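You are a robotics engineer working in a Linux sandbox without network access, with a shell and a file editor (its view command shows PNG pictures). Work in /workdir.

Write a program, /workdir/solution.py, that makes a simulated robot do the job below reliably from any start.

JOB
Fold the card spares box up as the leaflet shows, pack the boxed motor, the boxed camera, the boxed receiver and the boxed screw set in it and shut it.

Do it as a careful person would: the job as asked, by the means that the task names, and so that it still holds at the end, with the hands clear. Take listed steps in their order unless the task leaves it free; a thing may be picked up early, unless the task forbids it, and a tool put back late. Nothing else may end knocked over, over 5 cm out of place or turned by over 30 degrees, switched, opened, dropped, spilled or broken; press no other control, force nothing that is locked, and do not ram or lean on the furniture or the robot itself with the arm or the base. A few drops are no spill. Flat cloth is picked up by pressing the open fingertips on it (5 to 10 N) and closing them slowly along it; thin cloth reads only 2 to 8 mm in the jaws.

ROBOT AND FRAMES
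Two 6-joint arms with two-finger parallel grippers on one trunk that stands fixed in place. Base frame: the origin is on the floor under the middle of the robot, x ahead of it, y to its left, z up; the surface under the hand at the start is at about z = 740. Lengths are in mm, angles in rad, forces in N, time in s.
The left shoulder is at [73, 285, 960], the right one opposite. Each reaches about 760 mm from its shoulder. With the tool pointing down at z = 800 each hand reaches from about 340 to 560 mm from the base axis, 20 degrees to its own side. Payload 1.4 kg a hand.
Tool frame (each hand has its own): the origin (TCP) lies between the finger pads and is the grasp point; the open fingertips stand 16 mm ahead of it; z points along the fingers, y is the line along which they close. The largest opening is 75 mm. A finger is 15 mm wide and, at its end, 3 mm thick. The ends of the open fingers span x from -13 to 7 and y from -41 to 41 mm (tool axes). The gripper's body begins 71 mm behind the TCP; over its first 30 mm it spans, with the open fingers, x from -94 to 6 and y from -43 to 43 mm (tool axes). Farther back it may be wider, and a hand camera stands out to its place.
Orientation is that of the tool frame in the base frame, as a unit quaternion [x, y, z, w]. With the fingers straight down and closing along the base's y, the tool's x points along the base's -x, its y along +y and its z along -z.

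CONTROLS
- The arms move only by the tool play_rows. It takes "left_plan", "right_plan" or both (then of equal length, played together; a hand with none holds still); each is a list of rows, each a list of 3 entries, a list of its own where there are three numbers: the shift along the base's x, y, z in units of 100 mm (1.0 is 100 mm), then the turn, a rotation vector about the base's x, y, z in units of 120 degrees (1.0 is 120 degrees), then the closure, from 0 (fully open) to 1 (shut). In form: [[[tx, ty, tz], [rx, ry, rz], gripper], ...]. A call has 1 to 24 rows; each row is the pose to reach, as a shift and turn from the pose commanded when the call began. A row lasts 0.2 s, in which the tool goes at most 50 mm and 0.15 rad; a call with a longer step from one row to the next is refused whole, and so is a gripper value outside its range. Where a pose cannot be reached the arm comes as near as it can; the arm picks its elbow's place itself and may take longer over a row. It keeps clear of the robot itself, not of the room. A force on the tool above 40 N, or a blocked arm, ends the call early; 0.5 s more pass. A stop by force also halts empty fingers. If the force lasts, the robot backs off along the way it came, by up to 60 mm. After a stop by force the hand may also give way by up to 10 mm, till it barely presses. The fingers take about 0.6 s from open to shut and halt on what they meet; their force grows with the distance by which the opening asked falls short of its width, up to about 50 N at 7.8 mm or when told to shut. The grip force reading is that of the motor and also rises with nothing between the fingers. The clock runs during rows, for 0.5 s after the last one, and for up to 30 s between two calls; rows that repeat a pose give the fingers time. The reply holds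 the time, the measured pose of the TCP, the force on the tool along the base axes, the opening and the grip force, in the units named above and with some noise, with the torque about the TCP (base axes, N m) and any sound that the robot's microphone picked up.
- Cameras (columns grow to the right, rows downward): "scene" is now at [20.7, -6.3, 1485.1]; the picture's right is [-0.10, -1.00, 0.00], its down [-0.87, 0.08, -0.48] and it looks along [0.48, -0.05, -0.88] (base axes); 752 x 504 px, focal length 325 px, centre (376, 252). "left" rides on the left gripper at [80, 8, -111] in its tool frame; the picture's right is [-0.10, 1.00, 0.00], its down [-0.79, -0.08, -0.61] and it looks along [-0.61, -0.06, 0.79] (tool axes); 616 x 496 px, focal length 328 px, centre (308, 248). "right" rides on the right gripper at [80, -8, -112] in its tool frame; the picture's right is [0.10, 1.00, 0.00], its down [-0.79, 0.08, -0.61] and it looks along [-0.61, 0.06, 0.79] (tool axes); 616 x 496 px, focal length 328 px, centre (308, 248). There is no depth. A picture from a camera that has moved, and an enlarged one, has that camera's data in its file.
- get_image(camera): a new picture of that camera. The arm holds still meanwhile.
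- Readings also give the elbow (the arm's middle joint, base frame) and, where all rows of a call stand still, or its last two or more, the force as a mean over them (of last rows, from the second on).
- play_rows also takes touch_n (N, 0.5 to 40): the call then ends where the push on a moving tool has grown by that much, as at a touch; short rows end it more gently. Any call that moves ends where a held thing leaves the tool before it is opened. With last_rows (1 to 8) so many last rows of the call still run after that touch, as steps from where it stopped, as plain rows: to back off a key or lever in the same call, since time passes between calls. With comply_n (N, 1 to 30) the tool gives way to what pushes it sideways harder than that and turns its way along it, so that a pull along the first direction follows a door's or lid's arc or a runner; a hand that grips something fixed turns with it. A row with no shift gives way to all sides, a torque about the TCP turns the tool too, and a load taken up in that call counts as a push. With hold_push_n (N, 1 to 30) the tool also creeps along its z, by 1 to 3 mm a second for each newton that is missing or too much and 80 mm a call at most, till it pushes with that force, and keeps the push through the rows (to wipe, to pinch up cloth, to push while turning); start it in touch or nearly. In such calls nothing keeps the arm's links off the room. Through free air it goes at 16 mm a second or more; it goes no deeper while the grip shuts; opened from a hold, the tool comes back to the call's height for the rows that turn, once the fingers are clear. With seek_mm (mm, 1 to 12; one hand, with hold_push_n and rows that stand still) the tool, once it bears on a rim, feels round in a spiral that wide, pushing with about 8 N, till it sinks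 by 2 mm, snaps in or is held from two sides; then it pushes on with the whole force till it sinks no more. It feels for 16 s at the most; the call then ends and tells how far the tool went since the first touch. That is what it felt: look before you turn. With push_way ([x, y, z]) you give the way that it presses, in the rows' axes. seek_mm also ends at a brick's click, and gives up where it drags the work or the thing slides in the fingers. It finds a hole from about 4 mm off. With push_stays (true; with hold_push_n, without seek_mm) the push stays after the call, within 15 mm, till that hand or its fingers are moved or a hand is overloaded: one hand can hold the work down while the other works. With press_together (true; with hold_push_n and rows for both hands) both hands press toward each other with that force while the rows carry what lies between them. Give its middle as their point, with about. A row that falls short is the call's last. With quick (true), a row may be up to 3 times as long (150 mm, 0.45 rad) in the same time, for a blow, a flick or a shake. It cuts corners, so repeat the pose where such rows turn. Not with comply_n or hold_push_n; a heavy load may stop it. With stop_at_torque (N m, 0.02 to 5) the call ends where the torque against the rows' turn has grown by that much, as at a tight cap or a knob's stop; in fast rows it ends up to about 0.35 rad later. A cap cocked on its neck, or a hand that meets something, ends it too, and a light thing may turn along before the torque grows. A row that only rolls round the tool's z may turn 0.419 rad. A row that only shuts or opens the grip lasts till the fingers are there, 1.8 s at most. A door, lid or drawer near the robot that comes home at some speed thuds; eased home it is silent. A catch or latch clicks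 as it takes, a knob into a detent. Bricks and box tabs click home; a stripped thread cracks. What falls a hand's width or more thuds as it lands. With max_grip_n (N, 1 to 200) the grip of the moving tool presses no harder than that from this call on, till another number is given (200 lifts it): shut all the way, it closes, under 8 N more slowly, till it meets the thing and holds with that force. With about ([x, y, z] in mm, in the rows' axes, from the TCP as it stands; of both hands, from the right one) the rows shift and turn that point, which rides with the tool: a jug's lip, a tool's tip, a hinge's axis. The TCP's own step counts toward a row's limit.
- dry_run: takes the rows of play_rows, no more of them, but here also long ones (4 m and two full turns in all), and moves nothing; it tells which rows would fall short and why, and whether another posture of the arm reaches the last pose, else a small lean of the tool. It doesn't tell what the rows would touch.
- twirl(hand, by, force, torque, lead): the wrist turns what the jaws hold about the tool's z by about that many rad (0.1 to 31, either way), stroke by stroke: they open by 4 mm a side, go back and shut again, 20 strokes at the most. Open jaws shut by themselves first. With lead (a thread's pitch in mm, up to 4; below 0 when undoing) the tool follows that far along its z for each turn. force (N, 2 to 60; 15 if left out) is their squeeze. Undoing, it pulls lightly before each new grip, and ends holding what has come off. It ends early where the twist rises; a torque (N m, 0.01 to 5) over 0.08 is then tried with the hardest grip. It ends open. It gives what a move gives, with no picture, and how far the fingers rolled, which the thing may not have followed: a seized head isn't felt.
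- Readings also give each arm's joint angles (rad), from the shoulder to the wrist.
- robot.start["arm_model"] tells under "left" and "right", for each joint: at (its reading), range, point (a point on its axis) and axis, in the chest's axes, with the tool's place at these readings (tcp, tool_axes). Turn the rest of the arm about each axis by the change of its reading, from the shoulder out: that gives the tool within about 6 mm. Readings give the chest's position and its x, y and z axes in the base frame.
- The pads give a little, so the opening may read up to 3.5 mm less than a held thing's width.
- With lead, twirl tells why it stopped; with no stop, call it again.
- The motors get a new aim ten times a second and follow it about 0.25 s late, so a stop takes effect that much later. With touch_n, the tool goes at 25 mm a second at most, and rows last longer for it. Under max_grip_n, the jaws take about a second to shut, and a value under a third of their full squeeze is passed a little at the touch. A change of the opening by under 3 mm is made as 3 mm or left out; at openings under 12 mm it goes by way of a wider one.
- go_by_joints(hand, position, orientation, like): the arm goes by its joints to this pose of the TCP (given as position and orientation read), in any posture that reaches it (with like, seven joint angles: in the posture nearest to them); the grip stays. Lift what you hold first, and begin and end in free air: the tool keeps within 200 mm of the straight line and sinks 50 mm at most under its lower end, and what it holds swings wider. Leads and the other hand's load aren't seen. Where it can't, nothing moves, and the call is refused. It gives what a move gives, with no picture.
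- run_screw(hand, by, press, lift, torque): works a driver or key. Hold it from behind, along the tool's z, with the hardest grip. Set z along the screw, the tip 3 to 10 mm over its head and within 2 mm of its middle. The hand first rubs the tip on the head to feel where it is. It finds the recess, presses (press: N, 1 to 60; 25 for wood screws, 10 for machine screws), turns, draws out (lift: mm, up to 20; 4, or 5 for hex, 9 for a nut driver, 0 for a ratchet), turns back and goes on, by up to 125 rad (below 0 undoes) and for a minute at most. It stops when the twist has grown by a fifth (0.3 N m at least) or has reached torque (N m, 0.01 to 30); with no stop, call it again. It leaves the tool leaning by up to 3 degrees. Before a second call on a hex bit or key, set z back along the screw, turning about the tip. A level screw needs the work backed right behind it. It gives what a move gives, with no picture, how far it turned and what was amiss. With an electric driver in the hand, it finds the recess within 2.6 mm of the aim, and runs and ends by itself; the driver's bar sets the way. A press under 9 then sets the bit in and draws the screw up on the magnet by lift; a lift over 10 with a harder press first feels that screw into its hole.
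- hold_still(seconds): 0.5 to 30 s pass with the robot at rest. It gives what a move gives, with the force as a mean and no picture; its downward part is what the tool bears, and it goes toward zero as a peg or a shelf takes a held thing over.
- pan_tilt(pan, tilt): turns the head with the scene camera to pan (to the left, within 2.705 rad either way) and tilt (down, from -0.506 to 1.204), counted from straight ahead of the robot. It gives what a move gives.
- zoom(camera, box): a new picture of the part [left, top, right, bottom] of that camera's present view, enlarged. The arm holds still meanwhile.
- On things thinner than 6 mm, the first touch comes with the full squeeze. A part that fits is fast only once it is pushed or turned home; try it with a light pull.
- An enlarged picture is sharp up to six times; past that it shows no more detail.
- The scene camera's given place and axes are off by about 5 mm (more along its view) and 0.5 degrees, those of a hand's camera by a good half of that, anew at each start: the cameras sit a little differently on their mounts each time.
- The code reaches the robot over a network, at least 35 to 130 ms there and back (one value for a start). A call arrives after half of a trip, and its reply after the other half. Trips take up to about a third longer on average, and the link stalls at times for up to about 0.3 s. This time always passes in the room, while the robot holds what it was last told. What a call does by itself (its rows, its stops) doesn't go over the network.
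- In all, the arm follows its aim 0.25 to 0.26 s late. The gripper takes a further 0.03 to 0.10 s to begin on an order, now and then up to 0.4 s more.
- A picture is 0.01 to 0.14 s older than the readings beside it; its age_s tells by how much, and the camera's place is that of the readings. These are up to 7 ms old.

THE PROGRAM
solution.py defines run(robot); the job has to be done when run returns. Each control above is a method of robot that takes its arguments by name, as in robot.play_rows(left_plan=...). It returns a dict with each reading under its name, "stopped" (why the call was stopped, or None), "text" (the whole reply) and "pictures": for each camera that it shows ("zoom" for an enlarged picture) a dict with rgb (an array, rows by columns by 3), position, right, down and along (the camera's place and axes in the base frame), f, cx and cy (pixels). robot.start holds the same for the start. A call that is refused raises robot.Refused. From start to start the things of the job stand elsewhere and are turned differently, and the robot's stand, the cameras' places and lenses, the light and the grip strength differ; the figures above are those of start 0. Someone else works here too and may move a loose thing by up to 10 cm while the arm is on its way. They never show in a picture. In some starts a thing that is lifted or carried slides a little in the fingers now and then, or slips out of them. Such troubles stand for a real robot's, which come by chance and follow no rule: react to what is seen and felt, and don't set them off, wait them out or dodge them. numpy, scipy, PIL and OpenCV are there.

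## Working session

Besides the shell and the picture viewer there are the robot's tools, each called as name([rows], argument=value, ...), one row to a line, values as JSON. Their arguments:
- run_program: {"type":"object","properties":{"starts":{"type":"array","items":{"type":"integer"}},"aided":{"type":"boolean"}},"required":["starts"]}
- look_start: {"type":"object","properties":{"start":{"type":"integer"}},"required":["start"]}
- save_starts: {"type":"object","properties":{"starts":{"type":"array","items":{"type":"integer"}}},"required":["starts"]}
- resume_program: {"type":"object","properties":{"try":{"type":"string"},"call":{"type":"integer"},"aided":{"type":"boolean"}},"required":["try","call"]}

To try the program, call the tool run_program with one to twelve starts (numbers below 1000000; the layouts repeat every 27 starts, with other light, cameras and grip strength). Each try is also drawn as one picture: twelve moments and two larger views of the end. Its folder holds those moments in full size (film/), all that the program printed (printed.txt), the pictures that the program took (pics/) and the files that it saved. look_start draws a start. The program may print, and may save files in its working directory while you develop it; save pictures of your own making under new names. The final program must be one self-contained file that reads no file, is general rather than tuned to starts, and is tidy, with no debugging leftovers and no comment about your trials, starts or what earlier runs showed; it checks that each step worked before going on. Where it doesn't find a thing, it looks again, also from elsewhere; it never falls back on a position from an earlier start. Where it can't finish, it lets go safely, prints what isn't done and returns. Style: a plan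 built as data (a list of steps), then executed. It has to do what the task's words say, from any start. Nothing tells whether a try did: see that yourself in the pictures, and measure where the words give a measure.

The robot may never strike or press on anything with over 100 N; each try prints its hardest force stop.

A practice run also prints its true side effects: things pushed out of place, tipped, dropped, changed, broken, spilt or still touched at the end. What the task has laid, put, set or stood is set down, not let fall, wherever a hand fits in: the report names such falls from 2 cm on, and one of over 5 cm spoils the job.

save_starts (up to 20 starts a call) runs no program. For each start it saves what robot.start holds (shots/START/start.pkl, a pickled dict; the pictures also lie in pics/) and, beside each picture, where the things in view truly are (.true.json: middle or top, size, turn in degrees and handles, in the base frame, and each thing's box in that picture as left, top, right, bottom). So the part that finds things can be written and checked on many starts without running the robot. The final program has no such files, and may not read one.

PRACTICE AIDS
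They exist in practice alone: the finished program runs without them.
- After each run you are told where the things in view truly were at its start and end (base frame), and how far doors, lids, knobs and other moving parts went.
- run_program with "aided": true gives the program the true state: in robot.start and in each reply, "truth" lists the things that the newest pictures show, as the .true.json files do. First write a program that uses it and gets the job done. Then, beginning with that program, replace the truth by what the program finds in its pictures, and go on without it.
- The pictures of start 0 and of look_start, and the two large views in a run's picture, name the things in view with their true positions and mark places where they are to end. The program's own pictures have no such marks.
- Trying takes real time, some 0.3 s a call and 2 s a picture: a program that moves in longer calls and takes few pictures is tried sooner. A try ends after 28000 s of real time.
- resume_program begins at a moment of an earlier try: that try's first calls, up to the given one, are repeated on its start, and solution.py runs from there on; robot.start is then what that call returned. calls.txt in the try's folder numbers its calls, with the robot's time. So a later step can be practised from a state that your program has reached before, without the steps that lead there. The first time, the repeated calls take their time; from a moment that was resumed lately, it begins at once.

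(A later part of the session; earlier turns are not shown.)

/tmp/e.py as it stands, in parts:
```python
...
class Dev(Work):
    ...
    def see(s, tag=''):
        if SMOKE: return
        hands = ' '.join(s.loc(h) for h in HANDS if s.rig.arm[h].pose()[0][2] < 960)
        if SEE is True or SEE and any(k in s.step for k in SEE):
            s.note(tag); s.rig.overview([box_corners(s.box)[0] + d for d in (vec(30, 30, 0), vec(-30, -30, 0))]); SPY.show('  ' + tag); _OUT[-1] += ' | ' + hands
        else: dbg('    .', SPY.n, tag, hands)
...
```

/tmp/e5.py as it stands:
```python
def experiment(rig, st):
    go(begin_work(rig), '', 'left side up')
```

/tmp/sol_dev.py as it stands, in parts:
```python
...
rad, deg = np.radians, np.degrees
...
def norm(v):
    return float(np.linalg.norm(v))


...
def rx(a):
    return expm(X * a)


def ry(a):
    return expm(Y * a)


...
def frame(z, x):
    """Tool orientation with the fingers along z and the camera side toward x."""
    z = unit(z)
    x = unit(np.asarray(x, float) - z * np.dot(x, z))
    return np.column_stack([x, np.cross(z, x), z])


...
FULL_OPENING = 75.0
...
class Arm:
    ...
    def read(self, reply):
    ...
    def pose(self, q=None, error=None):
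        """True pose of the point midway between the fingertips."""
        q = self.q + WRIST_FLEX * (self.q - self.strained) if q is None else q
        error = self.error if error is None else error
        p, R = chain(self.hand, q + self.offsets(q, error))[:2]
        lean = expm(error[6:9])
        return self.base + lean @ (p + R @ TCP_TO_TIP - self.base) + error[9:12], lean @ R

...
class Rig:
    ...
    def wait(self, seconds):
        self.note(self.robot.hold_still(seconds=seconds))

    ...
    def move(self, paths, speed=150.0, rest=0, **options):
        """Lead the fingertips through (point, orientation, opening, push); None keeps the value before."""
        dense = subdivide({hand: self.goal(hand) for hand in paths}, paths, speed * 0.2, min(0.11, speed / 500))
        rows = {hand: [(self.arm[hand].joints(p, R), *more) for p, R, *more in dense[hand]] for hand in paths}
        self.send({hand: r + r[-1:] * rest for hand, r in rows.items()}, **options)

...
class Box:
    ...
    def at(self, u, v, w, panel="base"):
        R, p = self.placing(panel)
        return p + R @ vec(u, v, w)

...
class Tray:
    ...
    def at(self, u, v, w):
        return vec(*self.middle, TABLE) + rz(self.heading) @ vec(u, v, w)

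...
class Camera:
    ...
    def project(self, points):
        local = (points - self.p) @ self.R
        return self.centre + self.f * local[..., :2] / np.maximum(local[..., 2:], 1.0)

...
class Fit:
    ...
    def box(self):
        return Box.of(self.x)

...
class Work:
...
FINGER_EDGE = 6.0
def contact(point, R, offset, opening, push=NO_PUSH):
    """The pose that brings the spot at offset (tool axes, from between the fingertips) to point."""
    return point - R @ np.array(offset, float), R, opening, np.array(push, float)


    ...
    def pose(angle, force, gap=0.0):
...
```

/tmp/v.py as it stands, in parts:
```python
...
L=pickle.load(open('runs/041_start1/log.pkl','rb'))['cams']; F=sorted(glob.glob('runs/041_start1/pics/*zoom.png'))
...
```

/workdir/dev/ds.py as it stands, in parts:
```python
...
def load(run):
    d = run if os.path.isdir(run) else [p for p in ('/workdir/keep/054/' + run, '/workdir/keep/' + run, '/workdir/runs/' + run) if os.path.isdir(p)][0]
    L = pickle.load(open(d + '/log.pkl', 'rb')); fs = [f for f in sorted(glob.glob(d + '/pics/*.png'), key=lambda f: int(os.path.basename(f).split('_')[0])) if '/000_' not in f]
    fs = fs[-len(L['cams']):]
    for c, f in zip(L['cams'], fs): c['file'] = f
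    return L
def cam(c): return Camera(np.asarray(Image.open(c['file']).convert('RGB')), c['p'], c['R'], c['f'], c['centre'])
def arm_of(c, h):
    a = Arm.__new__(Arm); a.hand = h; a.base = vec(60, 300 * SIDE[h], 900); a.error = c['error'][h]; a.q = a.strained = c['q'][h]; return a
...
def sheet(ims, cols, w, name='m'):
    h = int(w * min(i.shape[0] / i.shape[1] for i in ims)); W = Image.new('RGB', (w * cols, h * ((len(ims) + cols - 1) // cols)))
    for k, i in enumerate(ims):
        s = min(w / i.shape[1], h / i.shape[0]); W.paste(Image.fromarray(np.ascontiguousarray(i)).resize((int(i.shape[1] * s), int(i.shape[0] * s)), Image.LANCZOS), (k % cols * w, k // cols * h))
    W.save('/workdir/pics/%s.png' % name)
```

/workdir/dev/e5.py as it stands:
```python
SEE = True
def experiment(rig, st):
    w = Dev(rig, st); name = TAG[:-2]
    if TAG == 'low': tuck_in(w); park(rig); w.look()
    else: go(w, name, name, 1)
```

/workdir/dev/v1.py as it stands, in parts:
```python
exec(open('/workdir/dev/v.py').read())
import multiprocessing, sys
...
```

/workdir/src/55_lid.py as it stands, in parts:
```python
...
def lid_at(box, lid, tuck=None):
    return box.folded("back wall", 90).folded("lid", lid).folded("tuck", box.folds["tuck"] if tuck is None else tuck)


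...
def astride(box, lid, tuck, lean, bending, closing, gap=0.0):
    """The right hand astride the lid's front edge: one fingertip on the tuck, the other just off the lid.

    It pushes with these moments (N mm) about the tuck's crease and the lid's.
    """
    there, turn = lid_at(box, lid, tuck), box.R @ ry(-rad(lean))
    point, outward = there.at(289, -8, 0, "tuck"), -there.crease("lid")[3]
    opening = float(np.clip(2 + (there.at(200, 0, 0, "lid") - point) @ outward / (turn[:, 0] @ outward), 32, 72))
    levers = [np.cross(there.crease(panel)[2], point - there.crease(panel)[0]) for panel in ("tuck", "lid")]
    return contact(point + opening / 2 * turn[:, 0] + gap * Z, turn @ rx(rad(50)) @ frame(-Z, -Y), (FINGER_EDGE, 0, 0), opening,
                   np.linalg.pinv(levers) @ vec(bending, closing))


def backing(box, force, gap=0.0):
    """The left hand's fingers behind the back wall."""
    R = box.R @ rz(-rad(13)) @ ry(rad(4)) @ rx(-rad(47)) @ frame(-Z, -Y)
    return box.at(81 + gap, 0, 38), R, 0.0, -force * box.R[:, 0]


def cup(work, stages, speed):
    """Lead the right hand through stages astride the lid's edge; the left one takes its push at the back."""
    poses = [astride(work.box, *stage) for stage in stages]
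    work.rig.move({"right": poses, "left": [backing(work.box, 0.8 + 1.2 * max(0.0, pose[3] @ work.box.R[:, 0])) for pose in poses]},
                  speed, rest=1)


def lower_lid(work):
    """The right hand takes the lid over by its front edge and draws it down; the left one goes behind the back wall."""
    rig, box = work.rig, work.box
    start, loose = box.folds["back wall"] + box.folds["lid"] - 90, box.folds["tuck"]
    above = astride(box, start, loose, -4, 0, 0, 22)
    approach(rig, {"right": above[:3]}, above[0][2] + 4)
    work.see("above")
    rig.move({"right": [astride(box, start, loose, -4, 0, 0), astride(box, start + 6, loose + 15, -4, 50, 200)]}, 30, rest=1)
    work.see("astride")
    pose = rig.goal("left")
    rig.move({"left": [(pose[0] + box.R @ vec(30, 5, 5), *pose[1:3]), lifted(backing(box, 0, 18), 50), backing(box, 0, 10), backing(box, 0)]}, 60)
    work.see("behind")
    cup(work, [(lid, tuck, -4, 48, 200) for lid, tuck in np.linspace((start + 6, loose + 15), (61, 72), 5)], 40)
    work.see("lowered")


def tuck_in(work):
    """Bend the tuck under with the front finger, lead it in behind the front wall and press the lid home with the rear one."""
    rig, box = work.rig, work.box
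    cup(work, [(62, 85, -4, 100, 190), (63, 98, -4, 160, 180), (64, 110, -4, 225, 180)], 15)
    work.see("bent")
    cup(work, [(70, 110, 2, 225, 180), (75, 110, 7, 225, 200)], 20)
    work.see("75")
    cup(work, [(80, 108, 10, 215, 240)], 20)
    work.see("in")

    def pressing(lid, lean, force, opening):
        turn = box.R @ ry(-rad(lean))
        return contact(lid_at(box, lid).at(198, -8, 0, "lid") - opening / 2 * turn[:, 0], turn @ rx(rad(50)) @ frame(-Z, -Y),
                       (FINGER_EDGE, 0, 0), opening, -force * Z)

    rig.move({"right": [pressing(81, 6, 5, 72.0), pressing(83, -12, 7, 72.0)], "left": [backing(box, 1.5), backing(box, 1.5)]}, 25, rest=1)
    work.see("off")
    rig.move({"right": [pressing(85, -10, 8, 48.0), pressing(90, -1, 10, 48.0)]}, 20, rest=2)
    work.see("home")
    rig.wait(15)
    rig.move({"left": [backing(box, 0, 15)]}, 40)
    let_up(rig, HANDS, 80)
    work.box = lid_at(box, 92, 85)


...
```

resume_program(try="062_start5", call=415, aided=true)

```text
start 5: the program ran to its end; ended at 1164 s after 44 calls; force stops 0; side effects: none; picture: runs/065_start5/film.png
truly, at the start (base frame, mm): card spares box middle [397.0, 174.0, 741.0], turned -80.0 degrees; boxed motor middle [279.0, -50.0, 759.0], turned -92.0 degrees; card spares box inside top [398.0, 174.0, 743.0], turned -80.0 degrees; boxed camera middle [281.0, -139.0, 758.0], turned -85.0 degrees; boxed receiver middle [371.0, -49.0, 754.0], turned -92.0 degrees; boxed screw set middle [373.0, -139.0, 755.0], turned -85.0 degrees; order tray middle [326.0, -94.0, 745.0], turned -89.0 degrees; card spares box front wall middle [299.0, 157.0, 741.0], turned to -0.0 degrees (shut 90.0, open 0.0); card spares box wall top middle [273.0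, 153.0, 741.0], turned to -0.0 degrees (shut 90.0, open 0.0); card spares box right front ear middle [316.0, 40.0, 741.0], turned to -0.0 degrees (shut 90.0, open 0.0); card spares box inner wall middle [248.0, 149.0, 741.0], turned to 0.0 degrees (shut 90.0, open 0.0); card spares box right side middle [416.0, 56.0, 741.0], turned to 0.0 degrees (shut 90.0, open 0.0); card spares box left front ear middle [276.0, 274.0, 741.0], turned to -0.0 degrees (shut 90.0, open 0.0); card spares box left side middle [377.0, 291.0, 741.0], turned to 0.0 degrees (shut 90.0, open 0.0); card spares box back wall middle [494.0, 190.0, 741.0], turned to -0.0 degrees (shut 90.0, open 0.0); card spares box right back ear middle [514.0, 73.0, 741.0], turned to 0.0 degrees (shut 90.0, open 0.0)
truly, at the end (base frame, mm): card spares box middle [366.0, 180.0, 741.0], turned -62.0 degrees; boxed motor middle [330.0, 205.0, 758.0], turned -64.0 degrees; card spares box inside top [367.0, 180.0, 743.0], turned -62.0 degrees; boxed camera middle [363.0, 138.0, 757.0], turned -63.0 degrees; boxed receiver middle [378.0, 232.0, 753.0], turned -63.0 degrees; boxed screw set middle [413.0, 163.0, 754.0], turned -62.0 degrees; card spares box left lid wing middle [398.0, 302.0, 850.0], turned to 87.7 degrees (shut 90.0, open 0.0); card spares box lid flap middle [440.0, 219.0, 925.0], turned to 70.8 degrees (shut 90.0, open 0.0); card spares box lid middle [457.0, 228.0, 848.0], turned to 41.3 degrees (shut 90.0, open 0.0); card spares box left side middle [320.0, 265.0, 764.0], turned to 90.0 degrees (shut 90.0, open 0.0); card spares box left back ear middle [397.0, 277.0, 764.0], turned to 89.2 degrees (shut 90.0, open 0.0); card spares box wall top middle [301.0, 145.0, 787.0], turned to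 79.5 degrees (shut 90.0, open 0.0); card spares box inner wall middle [304.0, 147.0, 766.0], turned to 99.5 degrees (shut 90.0, open 0.0); card spares box back wall middle [446.0, 222.0, 759.0], turned to 50.1 degrees (shut 90.0, open 0.0); card spares box front wall middle [298.0, 143.0, 764.0], turned to 89.5 degrees (shut 90.0, open 0.0); card spares box right lid wing middle [486.0, 138.0, 850.0], turned to 87.6 degrees (shut 90.0, open 0.0)
truly, parts that move: card spares box front wall turns from 90 (shut) to 0 (open) degrees: -0 at the start, -0 to 89.7 on the way, 89.5 at the end; card spares box wall top turns from 90 (shut) to 0 (open) degrees: -0 at the start, -0 to 81.2 on the way, 79.5 at the end; card spares box right front ear turns from 90 (shut) to 0 (open) degrees: -0 at the start, -0 to 89.6 on the way, 89.6 at the end; card spares box inner wall turns from 90 (shut) to 0 (open) degrees: 0 at the start, 0 to 100.6 on the way, 99.5 at the end; card spares box right side turns from 90 (shut) to 0 (open) degrees: 0 at the start, 0 to 89.7 on the way, 89.7 at the end; card spares box left front ear turns from 90 (shut) to 0 (open) degrees: -0 at the start, -0 to -0 on the way, -0 at the end; card spares box left side turns from 90 (shut) to 0 (open) degrees: 0 at the start, 0 to 90 on the way, 90 at the end; card spares box back wall turns from 90 (shut) to 0 (open) degrees: -0 at the start, -0 to 90.7 on the way, 50.1 at the end
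```

```bash
cd /workdir && ALL=1 dev/oo 065 . 220; python3 dev/m.py 065 4 480 zoom
```

```text
M shut the lid 0
422 HELD 374,170,10 m0.81 err -0,0,0.3 p0/0 F=90 top=80 in=101 B=43 lid=1 tk=57 L=90 lfe=90 lbe=93 lw=88 R=90 rfe=90 rbe=93 rw=88
428 120 | 375,167,742 -80 0 llw=88 lid=29 lf=56 rlw=88 | L [ 24 51 151] l0,40 o0.0 F[5 2 0] R [-74 -60 39] l1,-56 o8.7 F[-1 -1 6]
431 HELD 372,169,11 m0.73 err -0,-0,0.2 p1/0 B=90 lbe=93(99!) 
M leant
435 above | 373,166,741 -79 0 | L [ 25 50 150] l1,40 o0.0 F[4 2 0] R [ -3 -3 204] l4,-50 o31.6 F[ 0 -2 0]
437 astride | 373,165,741 -78 0 lid=37 lf=76 | L [ 24 49 150] l1,40 o0.0 F[3 2 0] R [-18 -5 156] l6,-49 o31.9 F[5 2 2]
439 behind | 373,165,741 -78 0 | L [81 2 33] l18,46 o0.0 F[ 3 2 -2] R [-18 -5 156] l5,-49 o31.9 F[4 2 2]
441 lowered | 372,165,741 -78 0 lid=59 | L [77 1 30] l19,46 o0.0 F[1 0 0] R [-40 -7 103] l4,-49 o59.8 F[-1 -1 3]
M low
443 bent | 369,165,741 -78 0 lf=115 | L [72 0 30] l20,46 o0.0 F[11 1 1] R [-22 -10 89] l3,-49 o68.2 F[-14 -5 6]
445 75 | 369,165,741 -78 0 lid=72 | L [72 0 30] l20,47 o0.0 F[12 1 0] R [-31 -8 69] l-4,-50 o68.2 F[-7 -1 4]
447 in | 368,165,741 -78 0 lid=77 | L [73 0 30] l19,46 o0.0 F[10 1 0] R [-31 -8 60] l-7,-51 o72.5 F[-6 -2 4]
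449 off | 368,165,741 -78 0 B=83 lbe=89 lid=68 lf=111 rbe=89 | L [80 1 31] l18,46 o0.0 F[ 2 0 -2] R [-20 -2 86] l10,-52 o72.8 F[-5 -5 11]
451 home | 372,171,744 -78 2 lid=72 lf=120 | L [86 1 32] l16,46 o0.0 F[ 4 2 -2] R [-25 6 86] l4,-54 o51.1 F[-5 -7 17]
458 LOOK 351,176,27 m0.57** err -13,-8,-0.3 B=50(45!) lid=41 tk=71(85!) lbe=89(100!) rbe=93 
LEFT ['shut the lid']
M end
/workdir/runs/065_start5 17 (1920, 1605)
```

View /workdir/pics/m.png

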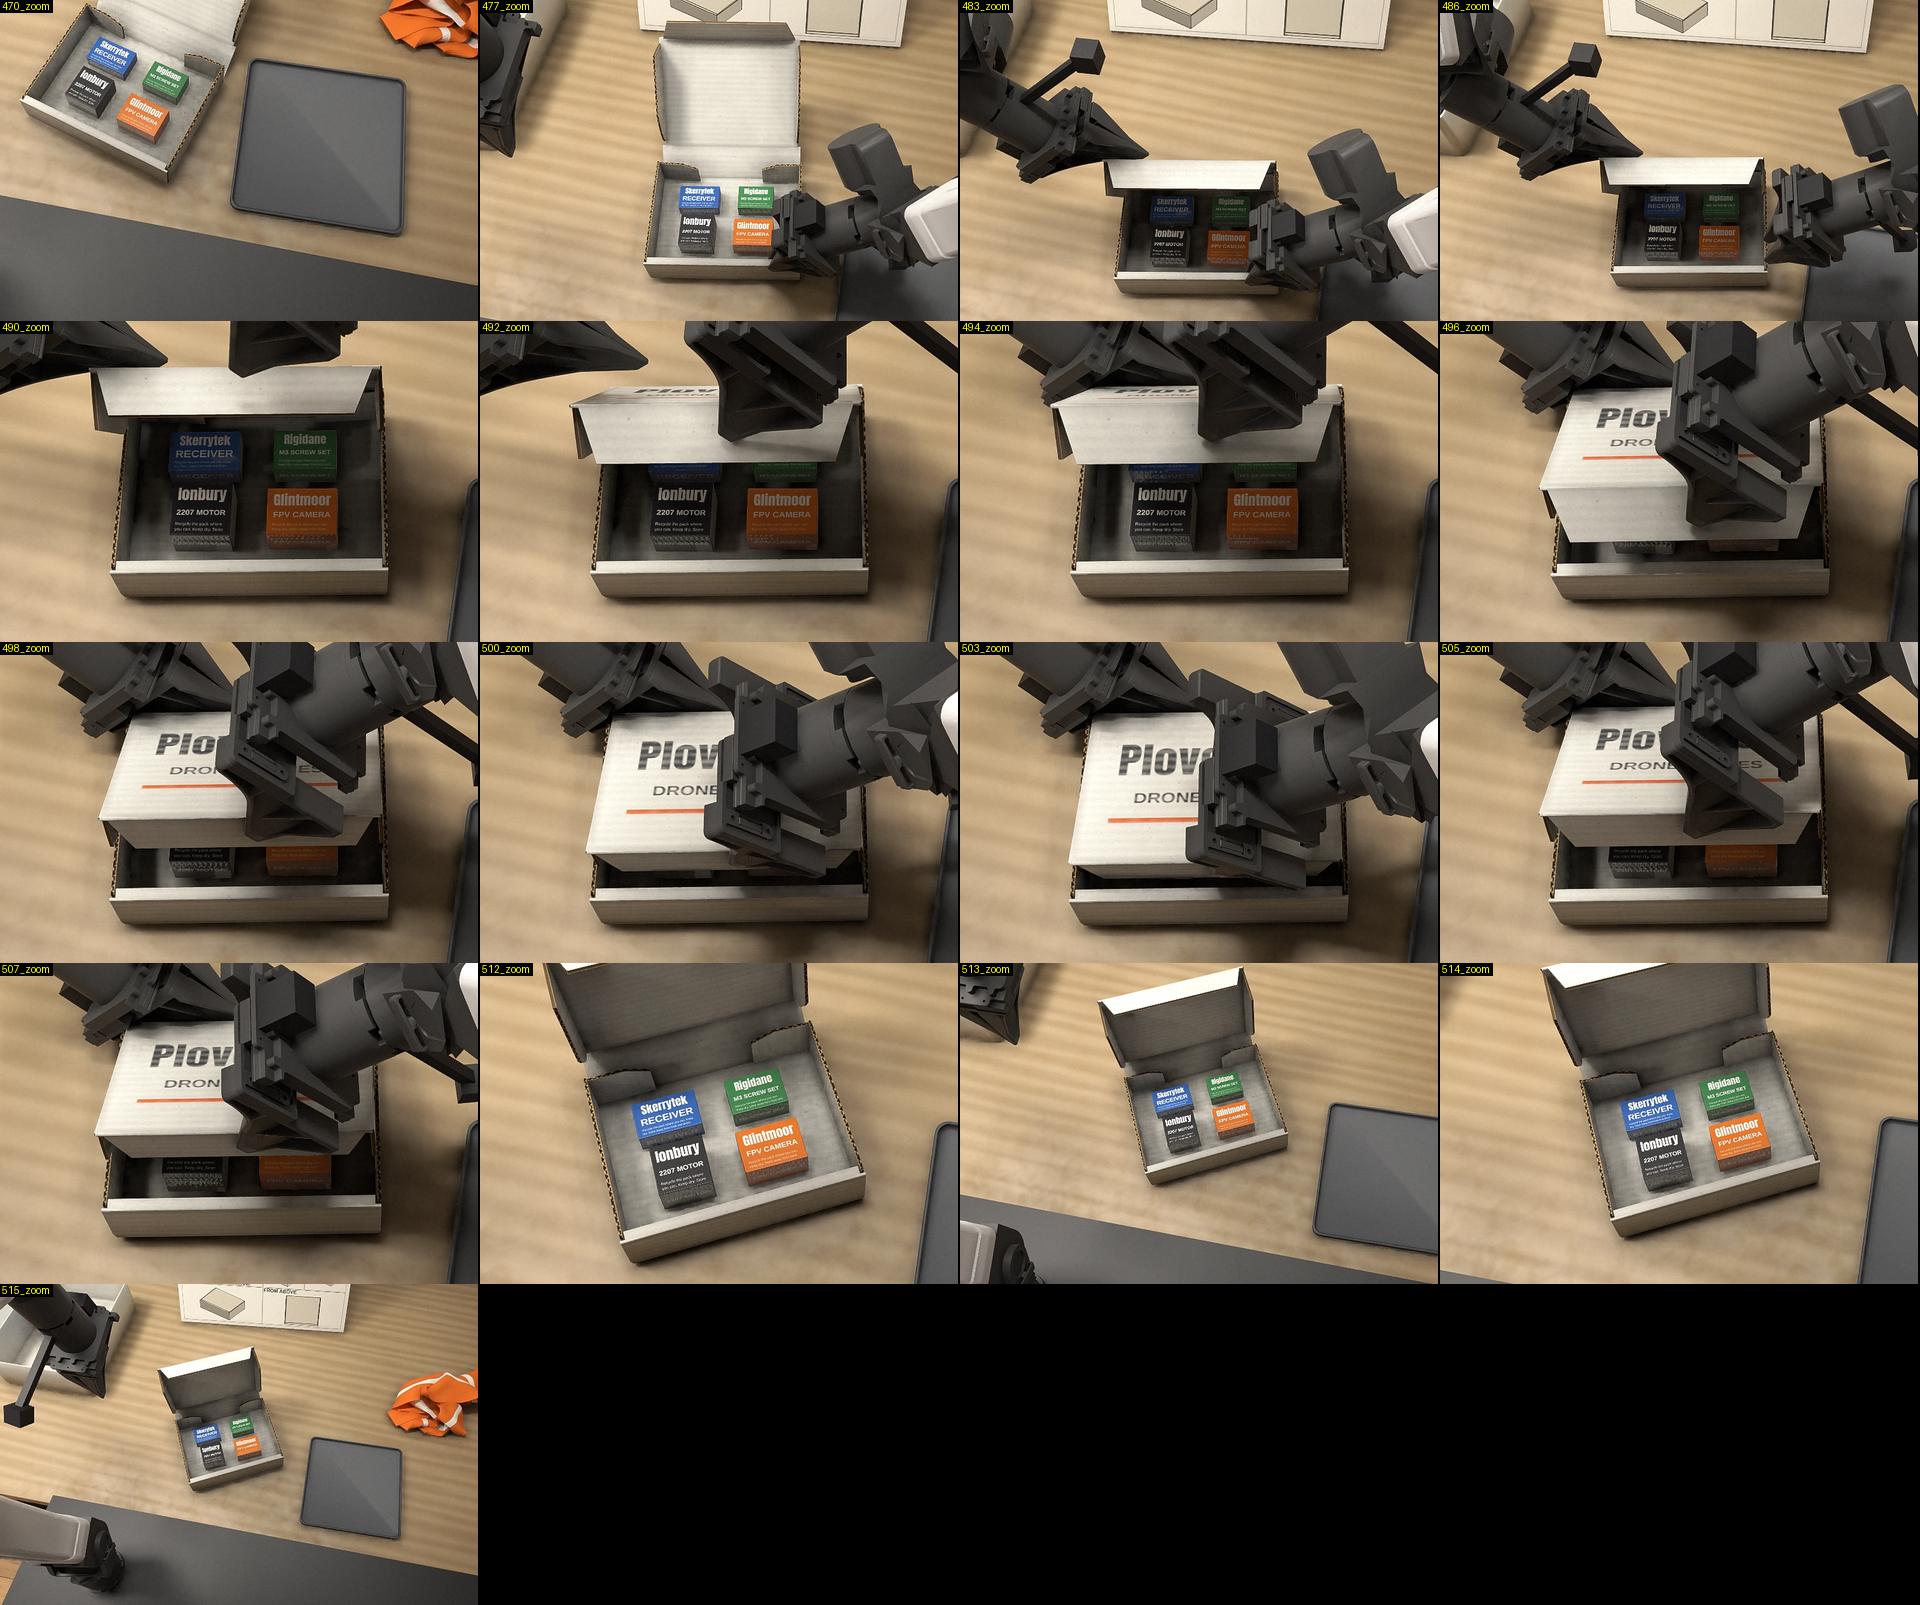

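```bash
cd /workdir && export OMP_NUM_THREADS=1 OPENBLAS_NUM_THREADS=1 && mkdir -p keep/065 && cp -r runs/065_start5 keep/065/ && python3 - <<'E'
s=open('src/55_lid.py').read()
s=s.replace("there.at(289, -8, 0, \"tuck\")","there.at(285.5, -8, 0, \"tuck\")").replace("32, 72))","32, 61))")
s=s.replace("box.at(81 + gap, 0, 38)","box.at(81 + gap, 0, 40)").replace("0.8 + 1.2 * max(","0.5 + 1.1 * max(")
s=s.replace("astride(box, start + 6, loose + 15, -4, 50, 200)]","astride(box, start + 6, loose + 17, -4, 60, 200)]")
s=s.replace("""    cup(work, [(lid, tuck, -4, 48, 200) for lid, tuck in np.linspace((start + 6, loose + 15), (61, 72), 5)], 40)
""","""    cup(work, np.linspace((start + 6, loose + 17, -4, 60, 200), (65, 86, 0, 105, 220), 5), 40)
""")
a=s.index("    cup(work, [(62, 85"); b=s.index("    def pressing(")
s=s[:a]+"""    cup(work, [(66.5, 96, -2, 165, 200), (68, 107, -5, 230, 200)], 15)
    work.see("bent")
    cup(work, [(73, 107, 0, 230, 220), (79.5, 106, 6, 225, 260)], 20)
    work.see("in")

"""+s[b:]
a=s.index("    def pressing("); b=s.index("    rig.wait(15)")
s=s[:a]+'''    def pressing(lid, lean, force, opening):
        turn = box.R @ ry(-rad(lean))
        return contact(lid_at(box, lid).at(202, -8, 0, "lid") - opening / 2 * turn[:, 0], turn @ rx(rad(50)) @ frame(-Z, -Y),
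                       (FINGER_EDGE, 0, 0), opening, -force * Z)

    rig.move({"right": [pressing(80, 5, 4, FULL_OPENING)], "left": [backing(box, 1.5)]}, 15, rest=2)
    work.see("off")
    rig.move({"right": [pressing(82, -5, 7, FULL_OPENING), pressing(85, -10, 10, FULL_OPENING)]}, 25, rest=1)
    work.see("85")
    rig.move({"right": [pressing(86, -10, 10, 48.0), pressing(90, -1, 11, 48.0)]}, 20, rest=2)
    work.see("home")
'''+s[b:]
open('src/55_lid.py','w').write(s)
E
LAY=5 dev/go dev/e5.py 062_start5 'shut the lid 0'
```

```text
plate right aim shut_lid 5:6 (1) cam
smoke done 445 calls 328 rowsresume 062_start5 415
```

resume_program(try="062_start5", call=415, aided=true)

```text
start 5: the program ran to its end; ended at 1162 s after 42 calls; force stops 0; side effects: none; picture: runs/066_start5/film.png
truly, at the start (base frame, mm): card spares box middle [397.0, 174.0, 741.0], turned -80.0 degrees; boxed motor middle [279.0, -50.0, 759.0], turned -92.0 degrees; card spares box inside top [398.0, 174.0, 743.0], turned -80.0 degrees; boxed camera middle [281.0, -139.0, 758.0], turned -85.0 degrees; boxed receiver middle [371.0, -49.0, 754.0], turned -92.0 degrees; boxed screw set middle [373.0, -139.0, 755.0], turned -85.0 degrees; order tray middle [326.0, -94.0, 745.0], turned -89.0 degrees; card spares box front wall middle [299.0, 157.0, 741.0], turned to -0.0 degrees (shut 90.0, open 0.0); card spares box wall top middle [273.0, 153.0, 741.0], turned to -0.0 degrees (shut 90.0, open 0.0); card spares box right front ear middle [316.0, 40.0, 741.0], turned to -0.0 degrees (shut 90.0, open 0.0); card spares box inner wall middle [248.0, 149.0, 741.0], turned to 0.0 degrees (shut 90.0, open 0.0); card spares box right side middle [416.0, 56.0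, 741.0], turned to 0.0 degrees (shut 90.0, open 0.0); card spares box left front ear middle [276.0, 274.0, 741.0], turned to -0.0 degrees (shut 90.0, open 0.0); card spares box left side middle [377.0, 291.0, 741.0], turned to 0.0 degrees (shut 90.0, open 0.0); card spares box back wall middle [494.0, 190.0, 741.0], turned to -0.0 degrees (shut 90.0, open 0.0); card spares box right back ear middle [514.0, 73.0, 741.0], turned to 0.0 degrees (shut 90.0, open 0.0)
truly, at the end (base frame, mm): card spares box middle [367.0, 163.0, 741.0], turned -77.0 degrees; boxed motor middle [338.0, 196.0, 758.0], turned -78.0 degrees; card spares box inside top [369.0, 163.0, 743.0], turned -77.0 degrees; boxed camera middle [354.0, 123.0, 757.0], turned -77.0 degrees; boxed receiver middle [391.0, 210.0, 753.0], turned -77.0 degrees; boxed screw set middle [409.0, 135.0, 754.0], turned -77.0 degrees; card spares box left lid wing middle [413.0, 269.0, 845.0], turned to 88.3 degrees (shut 90.0, open 0.0); card spares box lid flap middle [420.0, 176.0, 928.0], turned to 30.2 degrees (shut 90.0, open 0.0); card spares box left side middle [345.0, 257.0, 764.0], turned to 90.0 degrees (shut 90.0, open 0.0); card spares box lid middle [451.0, 183.0, 846.0], turned to 52.6 degrees (shut 90.0, open 0.0); card spares box left back ear middle [422.0, 249.0, 764.0], turned to 89.1 degrees (shut 90.0, open 0.0); card spares box wall top middle [295.0, 146.0, 787.0], turned to 79.8 degrees (shut 90.0, open 0.0); card spares box inner wall middle [299.0, 147.0, 766.0], turned to 99.2 degrees (shut 90.0, open 0.0); card spares box front wall middle [292.0, 145.0, 764.0], turned to 89.5 degrees (shut 90.0, open 0.0); card spares box back wall middle [455.0, 184.0, 759.0], turned to 52.1 degrees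 (shut 90.0, open 0.0); card spares box right lid wing middle [455.0, 89.0, 845.0], turned to 87.9 degrees (shut 90.0, open 0.0)
truly, parts that move: card spares box front wall turns from 90 (shut) to 0 (open) degrees: -0 at the start, -0 to 89.7 on the way, 89.5 at the end; card spares box wall top turns from 90 (shut) to 0 (open) degrees: -0 at the start, -0 to 81.2 on the way, 79.8 at the end; card spares box right front ear turns from 90 (shut) to 0 (open) degrees: -0 at the start, -0 to 89.6 on the way, 89.6 at the end; card spares box inner wall turns from 90 (shut) to 0 (open) degrees: 0 at the start, 0 to 100.3 on the way, 99.2 at the end; card spares box right side turns from 90 (shut) to 0 (open) degrees: 0 at the start, 0 to 89.7 on the way, 89.7 at the end; card spares box left front ear turns from 90 (shut) to 0 (open) degrees: -0 at the start, -0 to -0 on the way, -0 at the end; card spares box left side turns from 90 (shut) to 0 (open) degrees: 0 at the start, 0 to 90 on the way, 90 at the end; card spares box back wall turns from 90 (shut) to 0 (open) degrees: -0 at the start, -0 to 90.7 on the way, 52.1 at the end
```

```bash
cd /workdir && ALL=1 dev/oo 066 leant 220; python3 dev/m.py 066 4 480 490-520
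```

```text
M leant
435 above | 373,165,741 -79 0 B=91 F=90 in=99 lbe=93 llw=88 L=90 lid=26 lf=56 rlw=88 top=80 | L [ 27 50 152] l1,40 o0.0 F[4 2 0] R [ 4 -3 206] l4,-50 o31.6 F[ 1 -1 0]
437 astride | 373,165,741 -79 0 lid=42 lf=61 | L [ 26 50 152] l1,40 o0.0 F[ 3 0 -1] R [-11 -6 156] l6,-49 o31.6 F[3 2 2]
439 behind | 373,165,741 -79 0 lf=58 rbe=93 R=90 | L [82 1 35] l18,46 o0.0 F[ 3 2 -1] R [ -8 -7 155] l4,-49 o31.6 F[3 2 2]
441 lowered | 370,164,741 -78 0 lid=73 rfe=90 | L [73 0 33] l20,46 o0.0 F[6 0 1] R [-38 -11 89] l0,-49 o54.9 F[-3 0 3]
M low
443 bent | 368,163,741 -78 0 B=88 lid=82 | L [73 -1 32] l20,46 o0.0 F[12 0 0] R [-36 -11 71] l6,-48 o62.9 F[-16 -3 3]
445 in | 368,162,741 -77 0 lid=88 lf=37 | L [71 -1 32] l20,47 o0.0 F[11 0 0] R [-41 -3 64] l-2,-52 o62.6 F[-7 2 3]
447 off | 367,162,741 -77 0 B=91 lf=34 | L [73 1 34] l20,46 o0.0 F[ 0 0 -1] R [-52 -2 55] l-1,-50 o75.0 F[1 0 6]
449 85 | 367,162,741 -77 0 | L [73 2 34] l20,46 o0.0 F[ 1 1 -1] R [-31 -7 60] l7,-49 o74.7 F[-4 -1 8]
451 home | 367,162,741 -77 0 lf=13 | L [74 2 34] l19,46 o0.0 F[0 0 0] R [-33 -1 56] l3,-51 o48.0 F[ 3 0 11]
456 LOOK 349,162,13 m0.61 err -16,-4,0.5 B=52(73!) lid=53(-4!) tk=30(85!) lfe=90 lbe=89(97!) lw=88(82!) rw=88
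LEFT ['shut the lid']
M end
/workdir/runs/066_start5 11 (1920, 963)
```

View /workdir/pics/m.png

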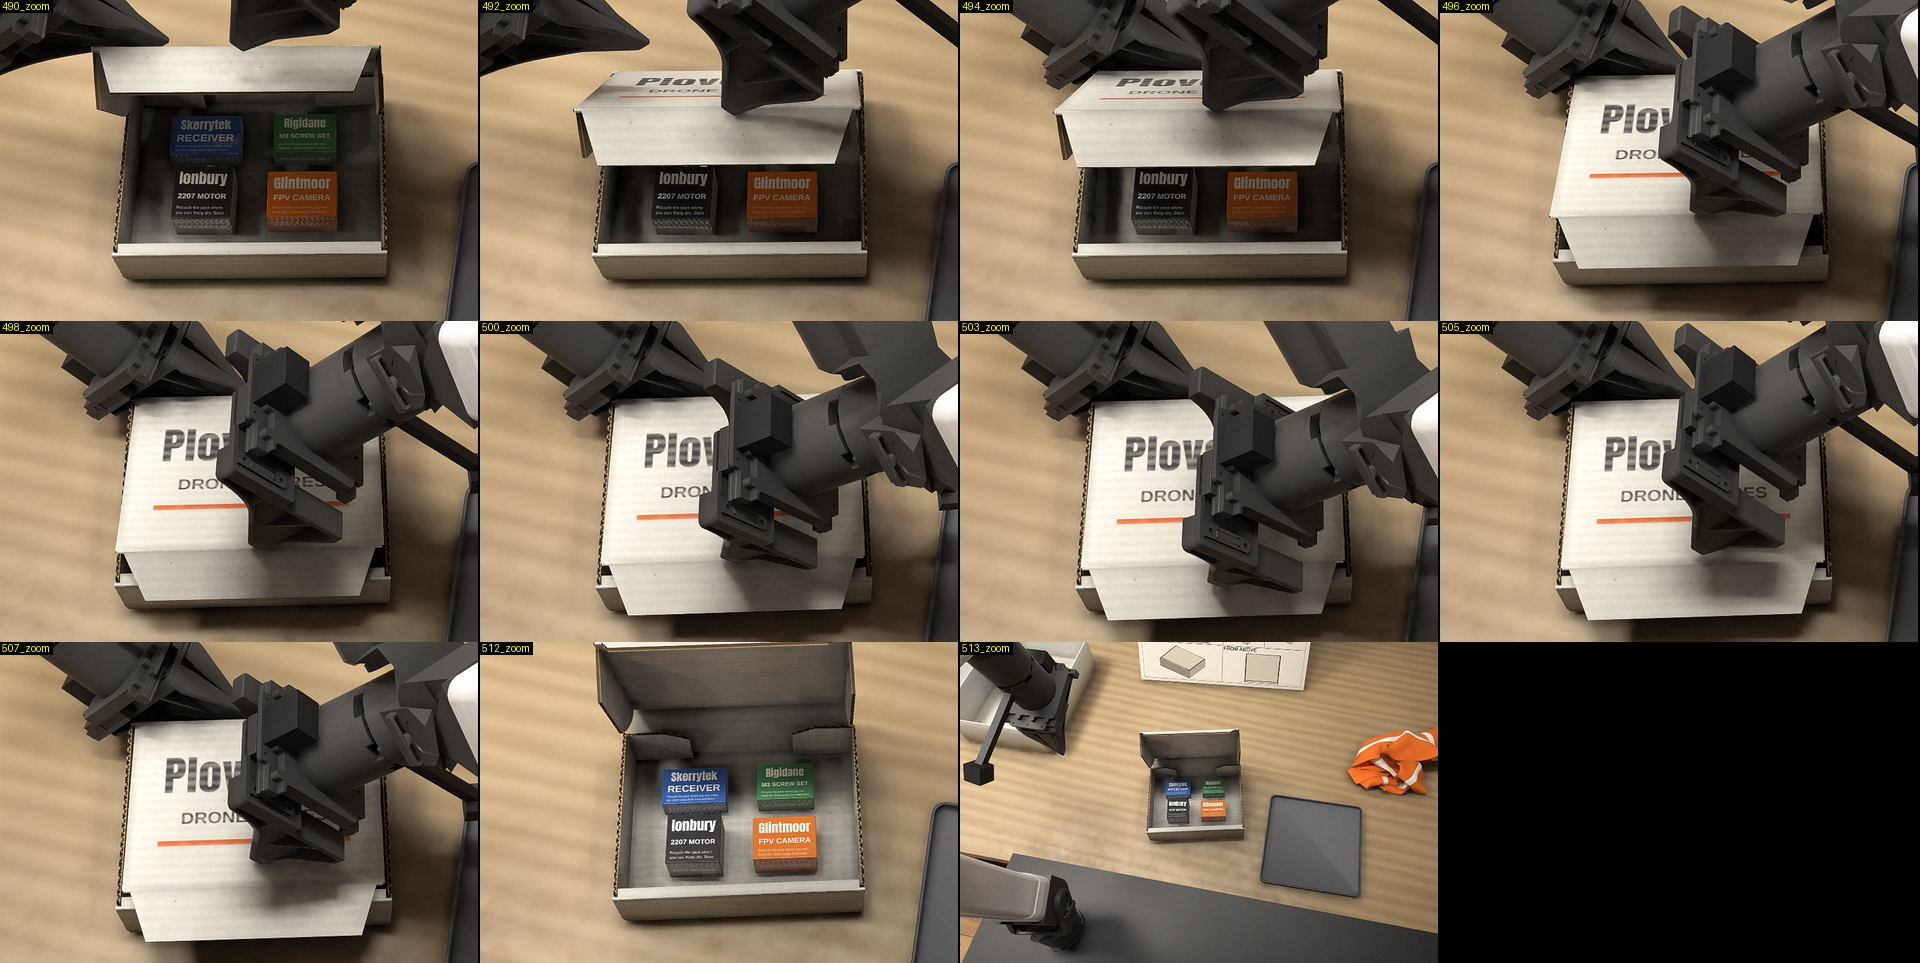

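```bash
cd /workdir && mkdir -p keep/066 && cp -r runs/066_start5 keep/066/ && cat dev/ds.py; sed -n 1,40p dev/v.py; sed -n 1,60p src/30_vision.py
```

```text
"""datasets: pictures with logged camera, truth and joints"""
import pickle, glob, json, os
from PIL import Image
exec(open('/workdir/dev/off.py').read())
def load(run):
    d = run if os.path.isdir(run) else [p for p in ('/workdir/keep/054/' + run, '/workdir/keep/' + run, '/workdir/runs/' + run) if os.path.isdir(p)][0]
    L = pickle.load(open(d + '/log.pkl', 'rb')); fs = [f for f in sorted(glob.glob(d + '/pics/*.png'), key=lambda f: int(os.path.basename(f).split('_')[0])) if '/000_' not in f]
    fs = fs[-len(L['cams']):]
    for c, f in zip(L['cams'], fs): c['file'] = f
    return L
def cam(c): return Camera(np.asarray(Image.open(c['file']).convert('RGB')), c['p'], c['R'], c['f'], c['centre'])
def arm_of(c, h):
    a = Arm.__new__(Arm); a.hand = h; a.base = vec(60, 300 * SIDE[h], 900); a.error = c['error'][h]; a.q = a.strained = c['q'][h]; return a
def true_spheres(c, h):
    a = arm_of(c, h); s = spheres(h, a.q + a.offsets(a.q, a.error), c['width'][h]); s[:, :3] = a.base + (s[:, :3] - a.base) @ expm(a.error[6:9]).T + a.error[9:12]; return s
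def sheet(ims, cols, w, name='m'):
    h = int(w * min(i.shape[0] / i.shape[1] for i in ims)); W = Image.new('RGB', (w * cols, h * ((len(ims) + cols - 1) // cols)))
    for k, i in enumerate(ims):
        s = min(w / i.shape[1], h / i.shape[0]); W.paste(Image.fromarray(np.ascontiguousarray(i)).resize((int(i.shape[1] * s), int(i.shape[0] * s)), Image.LANCZOS), (k % cols * w, k // cols * h))
    W.save('/workdir/pics/%s.png' % name)
exec(open('/workdir/dev/ds.py').read())
import time
RUNS = sorted(glob.glob('/workdir/keep/05[5789]/*') + glob.glob('/workdir/keep/06*/*'))
def looks(runs=RUNS, every=False):
    out = []
    for d in runs:
        L = load(d)
        for c in L['cams']:
            if 'truth' in c or (every and c['kind'] == 'scene' and c['tag'] not in ('peek', 'tray', 'inside', 'end') and c.get('expected')):
                c['run'] = d.split('/')[-1].replace('_start', '/'); out.append(c)
    return out
def B(t): return Box(t[0], t[1], t[2], t[3])
def show(a, lo=-45, hi=45): return np.repeat((np.clip((a[::-1, ::-1] - lo) / (hi - lo), 0, 1) * 255).astype(np.uint8)[..., None], 3, 2)
def hulls(c):
    H = [PLATE]
    for h in HANDS:
        a = arm_of(c, h); a.width = c['width'][h]; H += a.hulls()
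    return H
AB = ['x', 'y', 'hd', 'pitch'] + [{'inner wall': 'in', 'wall top': 'top', 'front wall': 'F', 'back wall': 'B', 'left side': 'L', 'right side': 'R', 'lid': 'lid', 'tuck': 'tk'}.get(k) or ''.join(w[0] for w in k.split()) for k in FLAPS]
def view_of(c, b=None): return View(cam(c), box_corners(b or B(c['expected']))[0], 45, hulls(c))
def overlay(c, *boxes):
    k = cam(c); im = cv2.resize(k.rgb, None, fx=2, fy=2, interpolation=cv2.INTER_CUBIC); allp = []
    for b, col in zip(boxes, ((255, 0, 0), (0, 160, 255), (0, 255, 0))):
        px = 2 * k.project(box_corners(b)[0]) - .5; allp.append(px)
        for o, ring, n, cut in FACES:
            if n[2] > .5: cv2.polylines(im, [np.round(16 * px[ring]).astype(np.int32)], True, col, 1, cv2.LINE_AA, 4)
    allp = np.concatenate(allp); m = (allp.min(0) + allp.max(0)) / 2; r = np.ptp(allp, axis=0).max() / 2 + 30
    return cv2.warpAffine(im, np.array([[1, 0, r - m[0]], [0, 1, r - m[1]]]), (int(2 * r), int(2 * r)))
def truth_of(c):
    t = B(c['truth']).numbers(); ok = np.array([1, 1, 1, 1] + [k in c['truth'][4] for k in FLAPS], bool); return t, ok
# ---------------------------------------------------------------- seeing the flat blank

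HALF_OUTLINE = [
    (303, 76.3), (265.5, 87.6), (265.5, 93.2), (259, 93.2), (245, 129.8), (169.3, 129.8), (152, 120.8),
    (139, 111), (130, 100), (128, 93.2), (122.7, 93.2), (122.7, 97.2), (73.3, 97.2), (73.3, 100.2),
    (126.2, 100.2), (126.2, 130.3), (106.5, 140.3), (73.3, 140.3), (73.3, 142.1), (-73.3, 142.1),
    (-73.3, 140.3), (-112.5, 140.3), (-132.7, 130.3), (-132.7, 100.2), (-73.3, 100.2), (-73.3, 98.3),
    (-123, 98.3), (-123, 94.4), (-172.4, 91.4), (-172.4, 71), (-175.4, 69.5), (-175.4, 37.5), (-172.4, 36)]
OUTLINE = np.array(HALF_OUTLINE + [(u, -v) for u, v in HALF_OUTLINE[::-1]])


class Camera:
    """A picture with the pinhole that took it; the columns of R are right, down and along."""

    def __init__(self, rgb, p, R, f, centre):
        self.rgb, self.p, self.R, self.f, self.centre = rgb, p, R, f, centre

    @classmethod
    def of(cls, picture):
        axes = np.column_stack([picture["right"], picture["down"], picture["along"]])
        return cls(np.asarray(picture["rgb"]), np.array(picture["position"], float), expm(logm(axes)),
                   float(picture["f"]), vec(picture["cx"], picture["cy"]))

    def placed(self, p, R):
        return Camera(self.rgb, p, R, self.f, self.centre)

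    def nudged(self, x):
        return self.placed(self.p + x[3:], expm(x[:3]) @ self.R)

    def project(self, points):
        local = (points - self.p) @ self.R
        return self.centre + self.f * local[..., :2] / np.maximum(local[..., 2:], 1.0)

    def plan_view(self, image, corner, size, scale, z):
        """The image as seen from above on the level z; rows run along x, columns along y."""
        x, y = np.meshgrid(*(c + np.arange(0, s, scale) for c, s in zip(corner, size)), indexing="ij")
        pixels = self.project(np.stack([x, y, np.full(x.shape, z)], -1)).astype(np.float32) - 0.5
        return cv2.remap(image, pixels[..., 0], pixels[..., 1], cv2.INTER_LINEAR, borderMode=cv2.BORDER_REPLICATE)

    def blocked(self):
        """Where the picture shows the black hands, with a margin."""
        value = cv2.blur(self.rgb.max(2), (3, 3))
        dark = (value < 0.36 * np.percentile(value, 97)).astype(np.uint8)
        return cv2.dilate(cv2.morphologyEx(dark, cv2.MORPH_OPEN, np.ones((7, 7))), np.ones((9, 9)))


def sample(image, pixels, order=1, outside=0.0):
    return map_coordinates(image, [pixels[..., 1] - 0.5, pixels[..., 0] - 0.5], order=order, cval=outside)


def outline_points(middle, angle):
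    """Points along the flat blank's rim, their outward normals, and which of them face a slit."""
    points, normals = [], []
    for a, b in zip(OUTLINE, np.roll(OUTLINE, -1, 0)):
        length = norm(b - a)
        along = (b - a) / length
        for t in np.linspace(1.5, length - 1.5, int(length / 3) if length > 8 else 0):
            points.append([*(a + t * along), CARD])
            normals.append([along[1], -along[0], 0])
    points, normals = np.array(points), np.array(normals)
```

```bash
cd /workdir && export OMP_NUM_THREADS=1 OPENBLAS_NUM_THREADS=1 && cat > dev/u1.py <<'E'
"""overlay estimated fingers on pictures: u1.py HAND RUN:tag ..."""
import sys
exec(open('/workdir/dev/v.py').read())
h = sys.argv[1]; ims = []
for arg in sys.argv[2:]:
    run, tags = arg.split(':'); L = load(glob.glob('/workdir/keep/%s/*' % run)[0] if '/' not in run else '/workdir/keep/' + run)
    for c in L['cams']:
        if c['tag'] in tags.split(','):
            k = cam(c); a = arm_of(c, h); a.strained = a.q; tip, R = a.pose(); Z_ = 3
            im = cv2.resize((255 * (k.rgb / 255.) ** .6).astype(np.uint8), None, fx=Z_, fy=Z_, interpolation=cv2.INTER_CUBIC)
            for s in (-1, 1):
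                o = c['width'][h] / 2
                P = np.array([(6, s * o, -45), (6, s * o, 0), (6, s * (o + 3), 0), (-6, s * (o + 3), 0), (-6, s * o, 0), (6, s * o, 0), (-6, s * o, 0), (-48, s * o, -45)]) @ R.T + tip
                cv2.polylines(im, [np.round(16 * (Z_ * k.project(P) - .5)).astype(np.int32)], False, (255, 0, 0), 1, cv2.LINE_AA, 4)
            m = Z_ * k.project(tip); r = Z_ * k.f * 70 / norm(tip - k.p)
            im = cv2.warpAffine(im, np.array([[1, 0, r - m[0]], [0, 1, r - m[1]]]), (int(2 * r), int(2 * r))); im = cv2.resize(im, (450, 450), interpolation=cv2.INTER_AREA)
            cv2.putText(im, run + ' ' + c['tag'], (4, 16), 0, .55, (255, 255, 0), 1); ims.append(im)
sheet(ims, 4, 450)
E
python3 dev/u1.py right 065:above,astride,lowered,bent 066:above,astride,behind,lowered
```

```text
(no output)
```

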